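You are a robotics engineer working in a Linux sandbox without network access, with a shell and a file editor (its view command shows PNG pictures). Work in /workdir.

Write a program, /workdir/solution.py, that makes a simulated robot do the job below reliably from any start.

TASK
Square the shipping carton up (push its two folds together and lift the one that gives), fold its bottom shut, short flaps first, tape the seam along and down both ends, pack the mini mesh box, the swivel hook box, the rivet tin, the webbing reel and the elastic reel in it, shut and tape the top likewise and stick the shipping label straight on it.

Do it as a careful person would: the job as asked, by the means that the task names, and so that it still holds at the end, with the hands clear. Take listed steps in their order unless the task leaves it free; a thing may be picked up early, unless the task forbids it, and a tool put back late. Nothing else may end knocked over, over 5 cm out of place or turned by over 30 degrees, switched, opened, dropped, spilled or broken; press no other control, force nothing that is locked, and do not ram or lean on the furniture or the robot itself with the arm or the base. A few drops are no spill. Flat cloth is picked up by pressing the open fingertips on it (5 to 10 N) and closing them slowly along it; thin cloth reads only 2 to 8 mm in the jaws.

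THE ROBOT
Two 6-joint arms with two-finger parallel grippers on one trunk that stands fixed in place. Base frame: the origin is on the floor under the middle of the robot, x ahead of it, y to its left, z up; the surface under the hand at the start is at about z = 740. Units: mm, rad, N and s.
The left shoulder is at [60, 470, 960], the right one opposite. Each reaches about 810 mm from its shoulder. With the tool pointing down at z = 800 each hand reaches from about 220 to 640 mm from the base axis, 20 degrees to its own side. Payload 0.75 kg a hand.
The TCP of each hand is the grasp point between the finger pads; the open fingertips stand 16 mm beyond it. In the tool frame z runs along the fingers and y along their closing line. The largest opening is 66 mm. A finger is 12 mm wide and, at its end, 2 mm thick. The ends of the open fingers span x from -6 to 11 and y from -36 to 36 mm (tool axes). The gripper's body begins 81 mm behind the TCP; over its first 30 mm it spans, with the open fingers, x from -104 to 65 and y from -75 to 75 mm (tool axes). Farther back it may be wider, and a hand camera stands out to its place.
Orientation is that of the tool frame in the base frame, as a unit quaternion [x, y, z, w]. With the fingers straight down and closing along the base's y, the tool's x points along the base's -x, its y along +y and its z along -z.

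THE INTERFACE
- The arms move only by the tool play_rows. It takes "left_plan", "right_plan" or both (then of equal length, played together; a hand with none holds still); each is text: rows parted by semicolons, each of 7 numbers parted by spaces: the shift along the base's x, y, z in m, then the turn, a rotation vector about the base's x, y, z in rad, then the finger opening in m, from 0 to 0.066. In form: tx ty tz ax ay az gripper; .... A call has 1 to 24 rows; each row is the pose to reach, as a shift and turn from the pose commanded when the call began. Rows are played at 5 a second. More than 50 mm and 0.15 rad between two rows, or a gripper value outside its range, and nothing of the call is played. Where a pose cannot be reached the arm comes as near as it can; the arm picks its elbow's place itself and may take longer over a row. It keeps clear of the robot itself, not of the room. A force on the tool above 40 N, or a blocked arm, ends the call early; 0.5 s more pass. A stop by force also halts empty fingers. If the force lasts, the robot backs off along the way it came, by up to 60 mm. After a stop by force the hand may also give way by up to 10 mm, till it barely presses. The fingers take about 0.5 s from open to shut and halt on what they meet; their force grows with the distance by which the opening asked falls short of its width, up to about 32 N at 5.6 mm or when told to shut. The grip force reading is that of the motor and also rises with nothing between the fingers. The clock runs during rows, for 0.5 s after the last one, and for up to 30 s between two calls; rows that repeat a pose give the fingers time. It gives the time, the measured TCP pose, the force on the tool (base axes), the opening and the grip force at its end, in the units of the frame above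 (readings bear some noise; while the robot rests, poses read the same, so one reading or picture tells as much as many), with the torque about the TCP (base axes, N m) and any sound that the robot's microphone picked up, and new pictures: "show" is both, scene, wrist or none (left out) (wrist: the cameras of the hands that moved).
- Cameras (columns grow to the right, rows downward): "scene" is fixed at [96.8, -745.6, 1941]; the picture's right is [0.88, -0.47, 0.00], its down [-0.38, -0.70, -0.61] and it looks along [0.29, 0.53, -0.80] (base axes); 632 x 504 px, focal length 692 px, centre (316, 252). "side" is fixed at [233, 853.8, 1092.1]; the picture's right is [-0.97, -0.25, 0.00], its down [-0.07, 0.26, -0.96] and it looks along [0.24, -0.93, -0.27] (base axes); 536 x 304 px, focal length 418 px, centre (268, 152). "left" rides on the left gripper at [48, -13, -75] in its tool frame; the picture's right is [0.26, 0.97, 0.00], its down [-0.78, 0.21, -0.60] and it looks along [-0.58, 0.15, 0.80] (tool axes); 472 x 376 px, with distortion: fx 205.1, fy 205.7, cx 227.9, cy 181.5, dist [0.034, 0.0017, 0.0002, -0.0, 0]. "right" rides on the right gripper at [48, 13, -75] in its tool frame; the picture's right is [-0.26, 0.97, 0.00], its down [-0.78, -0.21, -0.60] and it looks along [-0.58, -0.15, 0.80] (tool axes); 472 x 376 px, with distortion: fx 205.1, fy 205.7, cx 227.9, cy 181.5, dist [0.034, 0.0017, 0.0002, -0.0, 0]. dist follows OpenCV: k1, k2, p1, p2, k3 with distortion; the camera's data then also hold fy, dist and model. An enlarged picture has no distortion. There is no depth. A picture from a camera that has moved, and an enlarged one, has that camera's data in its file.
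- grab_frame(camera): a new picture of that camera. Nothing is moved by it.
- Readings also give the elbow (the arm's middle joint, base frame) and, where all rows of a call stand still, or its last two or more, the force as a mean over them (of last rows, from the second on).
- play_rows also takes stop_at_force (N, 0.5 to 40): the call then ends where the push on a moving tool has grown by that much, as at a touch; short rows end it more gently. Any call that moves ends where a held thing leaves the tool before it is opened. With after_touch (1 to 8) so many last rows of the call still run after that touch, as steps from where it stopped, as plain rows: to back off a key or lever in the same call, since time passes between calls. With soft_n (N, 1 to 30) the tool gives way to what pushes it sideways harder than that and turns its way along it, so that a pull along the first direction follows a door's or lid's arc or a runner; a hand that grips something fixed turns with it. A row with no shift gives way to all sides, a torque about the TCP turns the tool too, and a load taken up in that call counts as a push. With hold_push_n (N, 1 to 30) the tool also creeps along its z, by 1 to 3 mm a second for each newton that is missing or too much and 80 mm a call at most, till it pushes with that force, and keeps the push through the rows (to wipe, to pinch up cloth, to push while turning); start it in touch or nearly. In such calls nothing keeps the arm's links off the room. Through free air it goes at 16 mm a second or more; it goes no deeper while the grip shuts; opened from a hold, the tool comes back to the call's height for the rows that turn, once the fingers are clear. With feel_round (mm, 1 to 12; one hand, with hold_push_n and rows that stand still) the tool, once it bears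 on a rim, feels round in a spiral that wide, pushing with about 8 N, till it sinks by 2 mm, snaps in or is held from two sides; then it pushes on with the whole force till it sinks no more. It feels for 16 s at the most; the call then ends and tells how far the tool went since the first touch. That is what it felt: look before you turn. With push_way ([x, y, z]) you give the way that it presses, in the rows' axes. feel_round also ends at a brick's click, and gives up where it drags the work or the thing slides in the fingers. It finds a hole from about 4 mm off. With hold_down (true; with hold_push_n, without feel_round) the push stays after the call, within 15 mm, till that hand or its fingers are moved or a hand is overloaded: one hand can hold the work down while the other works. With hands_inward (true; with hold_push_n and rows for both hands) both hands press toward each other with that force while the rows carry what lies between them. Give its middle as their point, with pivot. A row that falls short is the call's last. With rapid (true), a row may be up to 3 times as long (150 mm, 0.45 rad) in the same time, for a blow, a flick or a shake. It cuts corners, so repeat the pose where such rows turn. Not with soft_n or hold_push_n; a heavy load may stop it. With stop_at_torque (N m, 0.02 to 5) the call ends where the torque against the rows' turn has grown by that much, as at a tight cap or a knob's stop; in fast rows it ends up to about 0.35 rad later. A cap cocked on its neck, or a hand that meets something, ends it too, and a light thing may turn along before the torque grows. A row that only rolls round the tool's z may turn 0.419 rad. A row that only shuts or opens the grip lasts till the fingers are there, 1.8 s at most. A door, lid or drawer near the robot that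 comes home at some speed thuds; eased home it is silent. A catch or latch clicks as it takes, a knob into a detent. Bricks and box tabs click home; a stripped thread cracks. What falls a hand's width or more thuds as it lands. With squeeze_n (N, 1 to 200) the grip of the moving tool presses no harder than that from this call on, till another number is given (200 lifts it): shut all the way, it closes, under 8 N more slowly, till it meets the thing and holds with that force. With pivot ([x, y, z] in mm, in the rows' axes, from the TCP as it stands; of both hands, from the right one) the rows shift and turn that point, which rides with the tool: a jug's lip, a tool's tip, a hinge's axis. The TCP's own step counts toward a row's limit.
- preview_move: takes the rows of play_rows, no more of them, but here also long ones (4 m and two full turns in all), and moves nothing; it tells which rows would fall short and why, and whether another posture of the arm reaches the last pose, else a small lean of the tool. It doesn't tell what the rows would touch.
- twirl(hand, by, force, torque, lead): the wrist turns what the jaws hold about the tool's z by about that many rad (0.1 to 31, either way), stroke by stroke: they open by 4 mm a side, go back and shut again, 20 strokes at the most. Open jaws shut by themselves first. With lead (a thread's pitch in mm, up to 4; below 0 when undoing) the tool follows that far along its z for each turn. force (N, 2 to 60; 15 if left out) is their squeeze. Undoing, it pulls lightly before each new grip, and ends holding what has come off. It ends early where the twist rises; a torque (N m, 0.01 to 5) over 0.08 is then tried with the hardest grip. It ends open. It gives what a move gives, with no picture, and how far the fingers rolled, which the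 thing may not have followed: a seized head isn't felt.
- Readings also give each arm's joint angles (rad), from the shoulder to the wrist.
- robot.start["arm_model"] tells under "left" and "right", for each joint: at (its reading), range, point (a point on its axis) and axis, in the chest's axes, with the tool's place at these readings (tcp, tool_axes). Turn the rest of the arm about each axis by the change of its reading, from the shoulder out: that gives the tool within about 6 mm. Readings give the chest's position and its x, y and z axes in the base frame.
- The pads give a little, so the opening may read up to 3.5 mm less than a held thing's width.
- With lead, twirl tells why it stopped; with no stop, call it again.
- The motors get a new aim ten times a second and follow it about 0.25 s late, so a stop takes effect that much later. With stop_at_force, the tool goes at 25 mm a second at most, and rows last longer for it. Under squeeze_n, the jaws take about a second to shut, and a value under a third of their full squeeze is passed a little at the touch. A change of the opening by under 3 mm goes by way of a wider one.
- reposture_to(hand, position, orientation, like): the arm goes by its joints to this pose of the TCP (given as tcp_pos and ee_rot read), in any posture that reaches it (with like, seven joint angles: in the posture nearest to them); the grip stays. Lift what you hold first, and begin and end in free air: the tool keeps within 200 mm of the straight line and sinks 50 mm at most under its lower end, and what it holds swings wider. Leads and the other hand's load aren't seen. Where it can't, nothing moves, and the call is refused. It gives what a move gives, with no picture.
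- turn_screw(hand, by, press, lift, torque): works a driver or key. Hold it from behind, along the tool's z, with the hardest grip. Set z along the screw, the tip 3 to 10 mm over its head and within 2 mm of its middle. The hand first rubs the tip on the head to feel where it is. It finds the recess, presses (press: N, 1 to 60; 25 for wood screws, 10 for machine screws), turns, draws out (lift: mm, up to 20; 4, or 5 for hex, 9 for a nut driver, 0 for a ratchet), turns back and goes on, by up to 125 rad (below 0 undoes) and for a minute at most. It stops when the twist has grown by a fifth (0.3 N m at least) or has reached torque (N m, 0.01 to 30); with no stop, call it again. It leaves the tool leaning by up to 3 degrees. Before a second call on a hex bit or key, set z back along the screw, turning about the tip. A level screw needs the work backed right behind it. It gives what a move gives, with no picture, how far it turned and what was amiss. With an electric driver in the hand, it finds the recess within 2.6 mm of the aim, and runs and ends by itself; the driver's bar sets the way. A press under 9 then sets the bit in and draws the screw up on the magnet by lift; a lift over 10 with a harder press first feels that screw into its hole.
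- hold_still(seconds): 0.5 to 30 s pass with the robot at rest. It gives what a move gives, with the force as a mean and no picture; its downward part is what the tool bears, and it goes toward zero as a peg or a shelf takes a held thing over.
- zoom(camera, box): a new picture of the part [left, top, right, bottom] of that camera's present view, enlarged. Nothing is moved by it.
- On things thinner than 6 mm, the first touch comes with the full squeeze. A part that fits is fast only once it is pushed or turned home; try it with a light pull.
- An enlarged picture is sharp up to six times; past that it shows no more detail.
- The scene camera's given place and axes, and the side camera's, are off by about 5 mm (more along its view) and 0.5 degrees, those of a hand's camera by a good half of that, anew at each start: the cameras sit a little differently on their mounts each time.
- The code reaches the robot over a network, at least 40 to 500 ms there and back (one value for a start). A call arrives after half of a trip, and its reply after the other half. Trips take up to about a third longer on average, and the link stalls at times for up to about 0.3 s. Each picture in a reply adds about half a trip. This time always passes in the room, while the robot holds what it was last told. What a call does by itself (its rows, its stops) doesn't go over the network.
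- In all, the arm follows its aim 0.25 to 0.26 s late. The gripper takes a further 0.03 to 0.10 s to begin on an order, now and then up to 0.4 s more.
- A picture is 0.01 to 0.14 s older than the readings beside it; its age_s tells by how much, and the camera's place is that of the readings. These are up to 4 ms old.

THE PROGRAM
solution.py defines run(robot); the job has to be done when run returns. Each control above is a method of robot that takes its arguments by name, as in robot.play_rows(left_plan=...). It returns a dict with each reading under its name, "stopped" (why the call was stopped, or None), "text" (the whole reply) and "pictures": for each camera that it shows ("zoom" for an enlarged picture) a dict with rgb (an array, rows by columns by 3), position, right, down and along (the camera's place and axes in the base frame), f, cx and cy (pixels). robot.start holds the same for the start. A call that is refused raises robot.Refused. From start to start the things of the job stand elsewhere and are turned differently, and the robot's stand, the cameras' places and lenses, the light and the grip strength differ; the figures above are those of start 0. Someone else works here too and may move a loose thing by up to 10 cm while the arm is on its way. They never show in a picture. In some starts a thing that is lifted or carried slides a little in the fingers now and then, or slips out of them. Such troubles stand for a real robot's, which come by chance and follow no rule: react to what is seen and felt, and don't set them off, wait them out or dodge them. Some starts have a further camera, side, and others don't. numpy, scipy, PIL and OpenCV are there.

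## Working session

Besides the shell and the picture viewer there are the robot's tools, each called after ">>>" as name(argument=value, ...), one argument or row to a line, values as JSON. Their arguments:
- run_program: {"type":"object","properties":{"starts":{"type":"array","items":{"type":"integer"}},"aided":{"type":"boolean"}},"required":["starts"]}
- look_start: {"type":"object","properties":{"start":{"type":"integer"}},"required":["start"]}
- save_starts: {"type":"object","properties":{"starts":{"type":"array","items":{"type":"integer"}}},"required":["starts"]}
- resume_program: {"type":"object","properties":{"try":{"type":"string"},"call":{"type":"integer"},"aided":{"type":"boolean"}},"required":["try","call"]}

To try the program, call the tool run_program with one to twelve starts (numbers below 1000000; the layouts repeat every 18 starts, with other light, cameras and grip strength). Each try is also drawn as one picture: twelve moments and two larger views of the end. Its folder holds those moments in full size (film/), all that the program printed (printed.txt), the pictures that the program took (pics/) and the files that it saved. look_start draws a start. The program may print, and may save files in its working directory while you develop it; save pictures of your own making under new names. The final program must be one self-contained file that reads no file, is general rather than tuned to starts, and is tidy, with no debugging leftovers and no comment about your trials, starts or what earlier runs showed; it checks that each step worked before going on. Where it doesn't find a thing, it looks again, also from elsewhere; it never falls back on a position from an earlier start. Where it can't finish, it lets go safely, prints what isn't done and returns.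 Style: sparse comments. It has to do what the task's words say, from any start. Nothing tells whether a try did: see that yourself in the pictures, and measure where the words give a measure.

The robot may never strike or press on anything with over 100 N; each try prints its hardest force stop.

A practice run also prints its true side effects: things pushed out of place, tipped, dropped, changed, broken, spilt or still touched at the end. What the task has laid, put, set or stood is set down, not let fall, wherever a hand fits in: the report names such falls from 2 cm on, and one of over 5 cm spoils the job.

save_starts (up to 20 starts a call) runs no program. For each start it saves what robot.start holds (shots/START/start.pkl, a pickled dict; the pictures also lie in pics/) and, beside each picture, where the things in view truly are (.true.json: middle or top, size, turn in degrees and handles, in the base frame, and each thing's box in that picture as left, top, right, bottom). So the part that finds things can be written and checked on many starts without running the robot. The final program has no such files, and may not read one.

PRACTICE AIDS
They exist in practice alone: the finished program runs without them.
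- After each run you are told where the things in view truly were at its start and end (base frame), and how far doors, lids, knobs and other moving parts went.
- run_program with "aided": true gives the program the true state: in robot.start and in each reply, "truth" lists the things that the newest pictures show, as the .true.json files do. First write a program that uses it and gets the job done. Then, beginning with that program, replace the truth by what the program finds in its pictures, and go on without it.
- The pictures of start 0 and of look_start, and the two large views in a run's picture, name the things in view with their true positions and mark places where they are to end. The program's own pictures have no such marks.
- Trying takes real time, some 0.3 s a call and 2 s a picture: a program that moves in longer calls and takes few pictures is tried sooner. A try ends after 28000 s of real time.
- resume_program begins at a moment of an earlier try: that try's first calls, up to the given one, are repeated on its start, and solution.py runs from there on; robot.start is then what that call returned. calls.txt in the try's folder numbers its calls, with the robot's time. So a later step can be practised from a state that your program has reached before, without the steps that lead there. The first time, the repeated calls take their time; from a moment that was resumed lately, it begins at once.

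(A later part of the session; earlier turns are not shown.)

```bash
cd /workdir && ls && wc -l src/*.py
```

```text
__pycache__
build.py
cal.py
cal2.py
cm.sh
dev.py
dj.py
dry.py
dv.py
fl.py
hand.py
last.sh
lay.py
lb.py
lg.sh
lib.py
mock.py
mont.py
old
pics
pk.py
plan.py
pr.sh
pr2.sh
resume.pkl
rs.sh
runs
shots
solution.py
sq.py
src
start0
state
sv.py
t.py
tp.py
v
vt.py
  211 src/a_geom.py
  268 src/b_motion.py
  117 src/c_shapes.py
  295 src/d_sight.py
   78 src/e_find.py
  446 src/f_carton.py
   97 src/g_tape.py
  142 src/h_pack.py
   11 src/z_run.py
 1665 total
```

```bash
cd /workdir && cat src/a_geom.py src/b_motion.py
```

```text
"""Squares a flat carton, tapes its bottom, packs it, tapes its top and labels it."""
import itertools

import cv2
import numpy as np
from scipy.optimize import least_squares
from scipy.spatial import cKDTree
from scipy.spatial.transform import Rotation

TABLE = 740.
X, Y, Z = np.eye(3)
TIP = np.array([3., 0, 16])
rad, deg = np.radians, np.degrees
norm, inv = np.linalg.norm, np.linalg.inv


class Failed(Exception):
    pass


# ---------------------------------------------------------------- geometry

def unit(v):
    return np.asarray(v, float) / norm(v)


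def rot(v):
    return Rotation.from_rotvec(v).as_matrix()


def rotvec(R):
    return Rotation.from_matrix(R[:3, :3]).as_rotvec()


def Rx(a):
    c, s = np.cos(a), np.sin(a)
    return np.array([[1, 0, 0], [0, c, -s], [0, s, c]])


def Ry(a):
    c, s = np.cos(a), np.sin(a)
    return np.array([[c, 0, s], [0, 1, 0], [-s, 0, c]])


def Rz(a):
    c, s = np.cos(a), np.sin(a)
    return np.array([[c, -s, 0], [s, c, 0], [0, 0, 1]])


def wrap(a, period=2 * np.pi):
    return (a + period / 2) % period - period / 2


def pose(p=(0, 0, 0), R=np.eye(3)):
    T = np.eye(4)
    T[:3, :3], T[:3, 3] = R, p
    return T


def flat(x, y, yaw, z=TABLE):
    return pose([x, y, z], Rz(yaw))


def heading(T):
    return np.arctan2(T[1, 0], T[0, 0])


def apply(T, P):
    return np.asarray(P, float) @ T[:3, :3].T + T[:3, 3]


def frame(z, y):
    z = unit(z)
    x = unit(np.cross(y, z))
    return np.column_stack([x, np.cross(z, x), z])


def lean(tilt, azimuth):
    """The downward direction, tilted toward an azimuth (degrees)."""
    return Rz(rad(azimuth)) @ Ry(-rad(tilt)) @ -Z


def camera_pose(picture):
    return pose(picture['position'], np.column_stack([picture[k] for k in ('right', 'down', 'along')]))


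def tips(p, R):
    """Tool pose with the point between the fingertips at p."""
    return pose(np.asarray(p, float) - R @ TIP, R)


def touch(p, normal, along, closing):
    """Tool pose whose shut fingertips touch a surface at p."""
    R, normal = frame(along, closing), unit(normal)
    return tips(p + normal * (np.abs(normal @ R) @ [5, 2, 0]), R)


def shift(T, d):
    return pose(T[:3, 3] + d, T[:3, :3])


def up(T, z):
    return shift(T, Z * z)


def back(T, d):
    return shift(T, -d * T[:3, 2])


def apart(A, B):
    return norm(B[:3, 3] - A[:3, 3]), norm(rotvec(B[:3, :3] @ A[:3, :3].T))


def blend(A, B, t):
    return pose(A[:3, 3] + t * (B[:3, 3] - A[:3, 3]), rot(t * rotvec(B[:3, :3] @ A[:3, :3].T)) @ A[:3, :3])


def lattice(low, high, gap=30):
    axes = [np.linspace(a, b, 2 + int((b - a) / gap)) for a, b in zip(low, high)]
    return np.stack(np.meshgrid(*axes), -1).reshape(-1, 3)


# ---------------------------------------------------------------- kinematics

SIDE, OTHER = {'left': 1, 'right': -1}, {'left': 'right', 'right': 'left'}
LIMITS = np.array([[-3.05, 3.05], [-1.815, 1.22], [0.035, 3.107], [-3.05, 3.05], [-1.83, 2.2], [-3.05, 3.05]])
UPPER, FORE, HAND, CRANK = 305.9, 300., 200., 0.1974


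def shoulder(h):
    return np.array([60, 470 * SIDE[h], 960.])


def links(h, q):
    """Elbow, wrist and tool pose at the joint angles q."""
    s = -SIDE[h]
    A = Rz(s * q[0])
    elbow = shoulder(h) + A @ Ry(q[1] + CRANK)[:, 2] * UPPER
    B = A @ Ry(q[1] + q[2])
    wrist = elbow + B[:, 2] * FORE
    R = B @ Rz(s * q[3]) @ Ry(q[4]) @ Rz(s * q[5])
    return elbow, wrist, pose(wrist + R[:, 2] * HAND, R)


def fk(h, q):
    return links(h, q)[2]


def ik(h, T, near=(0, 0, 0, 0, 1, 0)):
    s = -SIDE[h]
    d = T[:3, 3] - T[:3, 2] * HAND - shoulder(h)
    n = norm(d)
    if not 60 < n < UPPER + FORE - 1:
        return None
    turn, lean = np.arctan2(d[1], d[0]), np.arctan2(np.hypot(d[0], d[1]), d[2])
    a = lean - np.arccos((UPPER ** 2 + n * n - FORE ** 2) / (2 * UPPER * n))
    f = lean + np.arccos((FORE ** 2 + n * n - UPPER ** 2) / (2 * FORE * n))
    M = (Rz(turn) @ Ry(f)).T @ T[:3, :3]
    both = [np.array([s * turn, a - CRANK, f - a + CRANK, s * np.arctan2(k * M[1, 2], k * M[0, 2]),
                      k * np.arccos(np.clip(M[2, 2], -1, 1)), s * np.arctan2(k * M[2, 1], -k * M[2, 0])]) for k in (1, -1)]
    return min(both, key=lambda q: np.abs(q - near)[3:5].sum())


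def stretch(h, T):
    return norm(back(T, HAND)[:3, 3] - shoulder(h))


def ease(h, q):
    """How far a posture is from the joint limits, full stretch and a straight wrist (rad)."""
    if q is None:
        return -1.
    return min((q - LIMITS[:, 0]).min(), (LIMITS[:, 1] - q).min(), q[2] - CRANK - .2, abs(q[4]) - .15)


def trace(h, q, poses):
    """The last posture and the least ease on the straight way through these poses."""
    worst, last = 9., fk(h, q)
    for T in poses:
        d, a = apart(last, T)
        n = int(max(d / 30, a / .12)) + 1
        for i in range(n):
            nxt = ik(h, blend(last, T, (i + 1) / n), q)
            if nxt is None or np.abs(nxt - q).max() > 1:
                return q, -1.
            q, worst = nxt, min(worst, ease(h, nxt))
        last = T
    return q, worst


def postures(h, poses):
    """Both wrist postures to begin this path in, each with the least ease along the path."""
    q = ik(h, poses[0])
    if q is None:
        return []
    return [(p, trace(h, p, poses)[1]) for p in (q, np.r_[q[:3], wrap(q[3] + np.pi), -q[4], wrap(q[5] + np.pi)])]


def comfort(h, poses):
    return max([e for q, e in postures(h, poses)], default=-1.)


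def easiest(h, paths):
    """The first of these paths that the arm follows with ease, or else the least awkward one."""
    return max(paths, key=lambda path: min(comfort(h, path), .25) - max(0, max(stretch(h, T) for T in path) - 565) / 100)


def jacobian(h, q):
    """Shift (mm) and turn of the TCP for each joint's turn."""
    T = fk(h, q)
    moved = [fk(h, q + 1e-5 * e) for e in np.eye(6)]
    return np.array([np.r_[M[:3, 3] - T[:3, 3], rotvec(M @ inv(T))] for M in moved]).T / 1e-5


# ---------------------------------------------------------------- motion

FINGER = np.array([(x, y, 16 - d) for d, *xs, t in ((0, -2, 8, 3), (25, -10, 14, 12), (50, -19, 21, 22), (70, -26, 27, 26))
                   for x in xs for y in (d / 14, t)], float)
PALM_PARTS = [lattice([-20, -76, -97], [20, 76, -71]), lattice([-35, -25, -200], [35, 25, -110]),
              lattice([-110, -26, -139], [-60, 26, -99]), lattice([46, -23, -87], [66, 23, -67])]
PALM = np.vstack(PALM_PARTS)
ROOM = dict(table=(pose([600, 0, 0]), [900, 1500, TABLE]), platform=(pose([-330, 0, 0]), [500, 900, 833]),
            leaflet=(pose([900, 0, 0]), [230, 300, 860]), leaflet_top=(pose([950, 0, 0]), [220, 300, 1020]))


def clearance(P, box):
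    T, half = box
    return (np.abs((P - T[:3, 3]) @ T[:3, :3]) - half).max(1).min()


def friction(h, q):
    """How far each joint trails its command (rad)."""
    reach = norm((links(h, q)[1] - shoulder(h))[:2])
    return np.array([2.2, 1 + .029 * reach, 7, 3.5, 3.2, 2.4]) / 1000


def gravity(h, q):
    """How far each joint's load by the arm's weight is from a usual one (N m)."""
    elbow, wrist, T = links(h, q)
    out, hand = Rz(-SIDE[h] * q[0]) @ X, apply(T, [-12, 0, -110])
    swing = np.cross(hand - wrist, -9 * Z)
    fore = (9 * hand + 3.5 * wrist - 12.5 * elbow) @ out
    pitch = T[:3, :3] @ Rz(SIDE[h] * q[5]) @ Y
    return np.array([0, fore + 21 * (elbow - shoulder(h)) @ out - 7000, fore - 3500,
                     -SIDE[h] * swing @ unit(wrist - elbow), swing @ pitch, 0]) / 1000


def give(h, q, force, at):
    """How far each joint yields while this point of the tool frame exerts the force (rad)."""
    if not np.any(force):
        return np.zeros(6)
    wrench = np.r_[force, np.cross(fk(h, q)[:3, :3] @ at, force)]
    return jacobian(h, q).T @ wrench / np.array([70, 250, 220, 55, 60, 10]) / 1000


def raised(h, q, z):
    """The posture with the tool this much higher, and drawn in where it would not reach."""
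    T = up(fk(h, q), z)
    arm = back(T, HAND)[:3, 3] - shoulder(h)
    p = ik(h, shift(T, -unit(arm * [1, 1, 0]) * 1.2 * max(norm(arm) - 565, 0)), q)
    return p if ease(h, p) > 0 and np.abs(p - q).max() < 1.2 else None


def joined(stops):
    """Postures in small steps through these; the wrist passes its straight position with the forearm unrolled."""
    way = [stops[0]]
    for q in stops[1:]:
        p, legs = way[-1], [q]
        if p[4] * q[4] < 0:
            legs = [p + t * (q - p) for t in (.4, .6)] + legs
            for leg, side in zip(legs, (p, q)):
                leg[3:] = 0, .35 * np.sign(side[4]), np.clip(leg[3] + leg[5], -3, 3)
            legs[1][5] = legs[0][5]
        for leg in legs:
            d = leg - way[-1]
            way += list(np.linspace(way[-1], leg, 2 + int(max(np.abs(d).max() / .13, np.abs(d[:3]).max() / .06)))[1:])
    return np.array(way)


class Arms:
    """Moves the hands by absolute poses and makes up for the joints' friction."""

    def __init__(self, robot):
        self.robot, self.last = robot, robot.start
        self.mount = {h: inv(fk(h, self.reading(h))) @ camera_pose(robot.start['pictures'][h]) for h in SIDE}
        self.grip = {h: min(66., self.width(h)) for h in SIDE}
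        self.load, self.held, self.cmd, self.goal, self.drag, self.force = {}, {}, {}, {}, {}, {}
        self.obstacles = dict(ROOM)
        for h in SIDE:
            self.carry(h)
        self.rest()

    def carry(self, h, weight=0., middle=(0, 0, 0), nose=(0, 0, 16), shape=np.zeros((0, 3))):
        """Notes what the hand holds: its weight, its middle, the point that it presses with and its shape (tool frame)."""
        self.load[h], self.held[h] = (weight, middle, nose), shape

    def sag(self, h, q, force=0):
        weight, middle, nose = self.load[h]
        return give(h, q, weight * Z, middle) + give(h, q, force, nose)

    def rest(self, hands=SIDE):
        for h in hands:
            self.cmd[h], self.goal[h] = fk(h, self.reading(h)), self.tcp(h)
            self.drag[h], self.force[h] = np.zeros(6), np.zeros(3)

    def error(self, h, q):
        """How far the joints truly stand from their readings."""
        return np.zeros(6)

    def reading(self, h):
        return np.delete(self.last[h + '_joint angles'], 2)

    def q(self, h):
        return self.reading(h) + self.error(h, self.reading(h))

    def tcp(self, h):
        return fk(h, self.q(h))

    def width(self, h):
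        return self.last[h + '_grip_width']

    def lag(self, h):
        return self.tcp(h)[:3, 3] - self.goal[h][:3, 3]

    def play(self, rows, grips, **options):
        fine, last = [], self.cmd
        for row in rows:
            n = 1 + int(max(max(d / 48, a / .145) for d, a in (apart(last[h], T) for h, T in row.items())))
            fine += [{h: blend(last[h], T, (i + 1) / n) for h, T in row.items()} for i in range(n)]
            last = row
        for part in np.array_split(fine, (len(fine) + 23) // 24):
            plans = {h + '_plan': ';'.join(' '.join('%.5f' % v for v in np.r_[
                (row[h][:3, 3] - self.cmd[h][:3, 3]) / 1000, rotvec(row[h] @ inv(self.cmd[h])), grips[h] / 1000])
                for row in part) for h in grips}
            self.last = self.robot.play_rows(**plans, **options)
            self.grip.update(grips)
            if self.last['stopped']:
                self.rest()
                return False
            self.cmd = {**self.cmd, **part[-1]}
        return True

    def move(self, left=None, right=None, gl=None, gr=None, fl=None, fr=None, step=40., turn=.13, hold=0, press=(),
             **options):
        """Goes through the poses given for each hand, with opening gl, gr and exerting the force fl, fr.
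        The hands named in press are meant to end short of their poses."""
        paths, grips, forces = {}, {}, {}
        for h, T, g, f in (('left', left, gl, fl), ('right', right, gr, fr)):
            if T is not None or g is not None or f is not None:
                paths[h] = T if isinstance(T, list) else [self.goal[h] if T is None else T]
                grips[h] = self.grip[h] if g is None else g
                forces[h] = f if isinstance(f, list) else [self.force[h] if f is None else f * np.ones(3)]
        before = {h: self.reading(h) for h in paths}
        last = {h: (self.goal[h], self.force[h]) for h in paths}
        q = {h: ik(h, self.goal[h], before[h]) for h in paths}
        q = {h: before[h] if q[h] is None else q[h] for h in paths}
        drag, rows = dict(self.drag), []
        for k in range(max(map(len, [*paths.values(), *forces.values()]))):
            nxt = {h: (paths[h][min(k, len(paths[h]) - 1)], forces[h][min(k, len(forces[h]) - 1)]) for h in paths}
            n = 1 + int(max(max(*np.divide(apart(last[h][0], nxt[h][0]), [step, turn]), norm(nxt[h][1] - last[h][1]) / 3)
                            for h in paths) - 1e-3)
            for t in np.arange(1, n + 1) / n:
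                row = {}
                for h in paths:
                    new = ik(h, blend(last[h][0], nxt[h][0], t), q[h])
                    if new is None or np.abs(new - q[h]).max() > 2 or (new < LIMITS[:, 0]).any() or (new > LIMITS[:, 1]).any():
                        raise Failed('the %s hand cannot reach %s' % (h, nxt[h][0][:3, 3].round()))
                    drag[h] = np.clip(drag[h] + (new - q[h]) / .002, -1, 1)
                    load = self.sag(h, new, last[h][1] + t * (nxt[h][1] - last[h][1]))
                    q[h], row[h] = new, fk(h, new - self.error(h, new) + drag[h] * friction(h, new) + load)
                rows.append(row)
            last = nxt
        if not self.play(rows + rows[-1:] * hold, grips, **options):
            return False
        self.drag = drag
        for h in paths:
            self.goal[h], self.force[h] = last[h]
            if h not in press and ('hold_push_n' in options or not self.force[h].any()):
                self.anchor(h, before[h])
        return True

    def go(self, h, path=None, grip=None, force=None, **options):
        return self.move(**{h: path, 'g' + h[0]: grip, 'f' + h[0]: force}, **options)

    def anchor(self, h, before):
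        """Takes the commanded pose anew from the readings, as relative moves drift."""
        q = self.reading(h)
        band, sag, aim = friction(h, q), self.sag(h, q, self.force[h]), ik(h, self.cmd[h], q)
        drag = self.drag[h] if aim is None else np.clip((aim - sag - q) / band, -1, 1)
        slid = (np.abs(self.drag[h]) == 1) & (np.abs(q - before) > .004)
        self.drag[h] = np.where(slid, self.drag[h], drag)
        self.cmd[h], self.goal[h] = fk(h, q + self.drag[h] * band + sag), self.tcp(h)

    def settle(self, left=None, right=None, tol=1.8, tries=3, **options):
        for _ in range(tries):
            off = {h: T for h, T in (('left', left), ('right', right))
                   if T is not None and np.any(np.array(apart(T, self.tcp(h))) > [tol, .02])}
            if not off or not self.move(**off, **options):
                break

    def body(self, h, q):
        """Points on the hand, what it holds and the forearm."""
        elbow, wrist, T = links(h, q)
        fingers = np.vstack([(FINGER + Y * self.grip[h] / 2) * [1, s, 1] for s in (1, -1)])
        arm = np.linspace(elbow, wrist, 8)[:, None] + 28 * np.vstack([np.eye(3), -np.eye(3)])
        return np.vstack([apply(T, np.vstack([PALM, fingers, self.held[h]])), *arm])

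    def room(self, h, q, other):
        P = self.body(h, q)
        return min(other.query(P, distance_upper_bound=60)[0].min() - 12, *(clearance(P, box) for box in self.obstacles.values()))

    def route(self, h, ends):
        """The shortest way to one of these postures that keeps clear of everything."""
        q0, other = self.q(h), cKDTree(self.body(OTHER[h], self.q(OTHER[h])))
        ways = []
        for q1 in ends:
            lifts = [[[]] + [[p] for p in (raised(h, q, z) for z in (50, 110, 190)) if p is not None] for q in (q0, q1)]
            vias = [[]] + [[np.r_[arm, (q0[3:] + q1[3:]) / 2]] for arm in ([.2, 0, 1.5], [.7, 0, 1.4], [.2, -.5, 2.1])]
            ways += [joined([q0, *a, *via, *b, q1]) for a in lifts[0] for b in lifts[1] for via in vias]
        best, most = None, -np.inf
        for way in sorted(ways, key=lambda w: np.abs(np.diff(w, axis=0) * [3, 3, 3, 1, 1, .5]).sum()):
            rooms = [min(self.room(h, q, other), 25) for q in way[[0, -1]]]
            least = 0.
            for i in np.argsort(np.arange(len(way)) % 4, kind='stable'):
                need = min(25, rooms[0] + 6 * max(i - 1, 0), rooms[1] + 6 * max(len(way) - 2 - i, 0))
                least = min(least, self.room(h, way[i], other) - need)
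                if least <= most:
                    break
            if least > most:
                best, most = way, least
            if most > -3:
                break
        if most < -20:
            raise Failed('the %s hand finds no free way' % h)
        return best

    def swing(self, h, T, then=()):
        """Goes through free air to a pose, in a posture from which the poses in then can be followed."""
        options = postures(h, [T, *then])
        best = max([e for q, e in options], default=-1)
        if best < 0:
            raise Failed('the %s hand cannot reach %s' % (h, T[:3, 3].round()))
        for _ in range(3):
            way = self.route(h, [q for q, e in options if e >= min(best, .1)])
            if self.follow(h, way[1:]):
                return
        raise Failed('the %s hand is held up on its way' % h)

    def follow(self, h, way):
        """Goes through these postures; where the wrist is almost straight, by its joints."""
        for straight, part in itertools.groupby(way, lambda q: abs(q[4]) < .36):
            part = list(part)
            if not straight:
                self.move(**{h: [fk(h, q) for q in part]}, step=48, turn=.14)
            for q in part[::-8][::-1] * int(straight):
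                q = q - self.error(h, q)
                self.last = self.robot.reposture_to(hand=h, position=fk(h, q)[:3, 3].tolist(), like=np.insert(q, 2, 0).tolist(),
                                                    orientation=Rotation.from_matrix(fk(h, q)[:3, :3]).as_quat().tolist())
                self.rest([h])
            if self.last['stopped'] or np.abs(self.q(h) - part[-1]).max() > .3:
                self.rest([h])
                return False
        return True

    def viewpoint(self, h, target, azimuth, elevation, distance, twist=0):
        """A free pose from which the hand's camera looks at the target about as asked (degrees)."""
        aim = self.mount[h][:3, :3] @ unit([0, -.3, 1])
        level = inv(frame(aim, Y))
        radial = deg(np.arctan2(*(target - shoulder(h))[1::-1]))
        other = cKDTree(self.body(OTHER[h], self.q(OTHER[h])))
        changes = itertools.product((0, .25, .5, .75, 1), (0, -10, 10, -20, 20, -30), (1, 1.15, .87, 1.3), (1, .5, 0))
        for k, e, d, t in sorted(changes, key=lambda c: 60 * c[0] + abs(c[1]) + 80 * abs(c[2] - 1) + 30 * (1 - c[3])):
            a = azimuth + k * wrap(radial - azimuth, 360)
            ray = lean(90 - elevation - e, a)
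            R = rot(ray * rad(twist * t)) @ frame(ray, Rz(rad(a)) @ Y) @ level
            T = pose(target - ray * distance * d - R @ self.mount[h][:3, 3], R)
            for q, room in postures(h, [T]):
                if room > .15 and abs(q[3]) < 2 and stretch(h, T) < 570 and self.room(h, q, other) > 25:
                    return T
        raise Failed('the %s hand finds no place to look from' % h)
```

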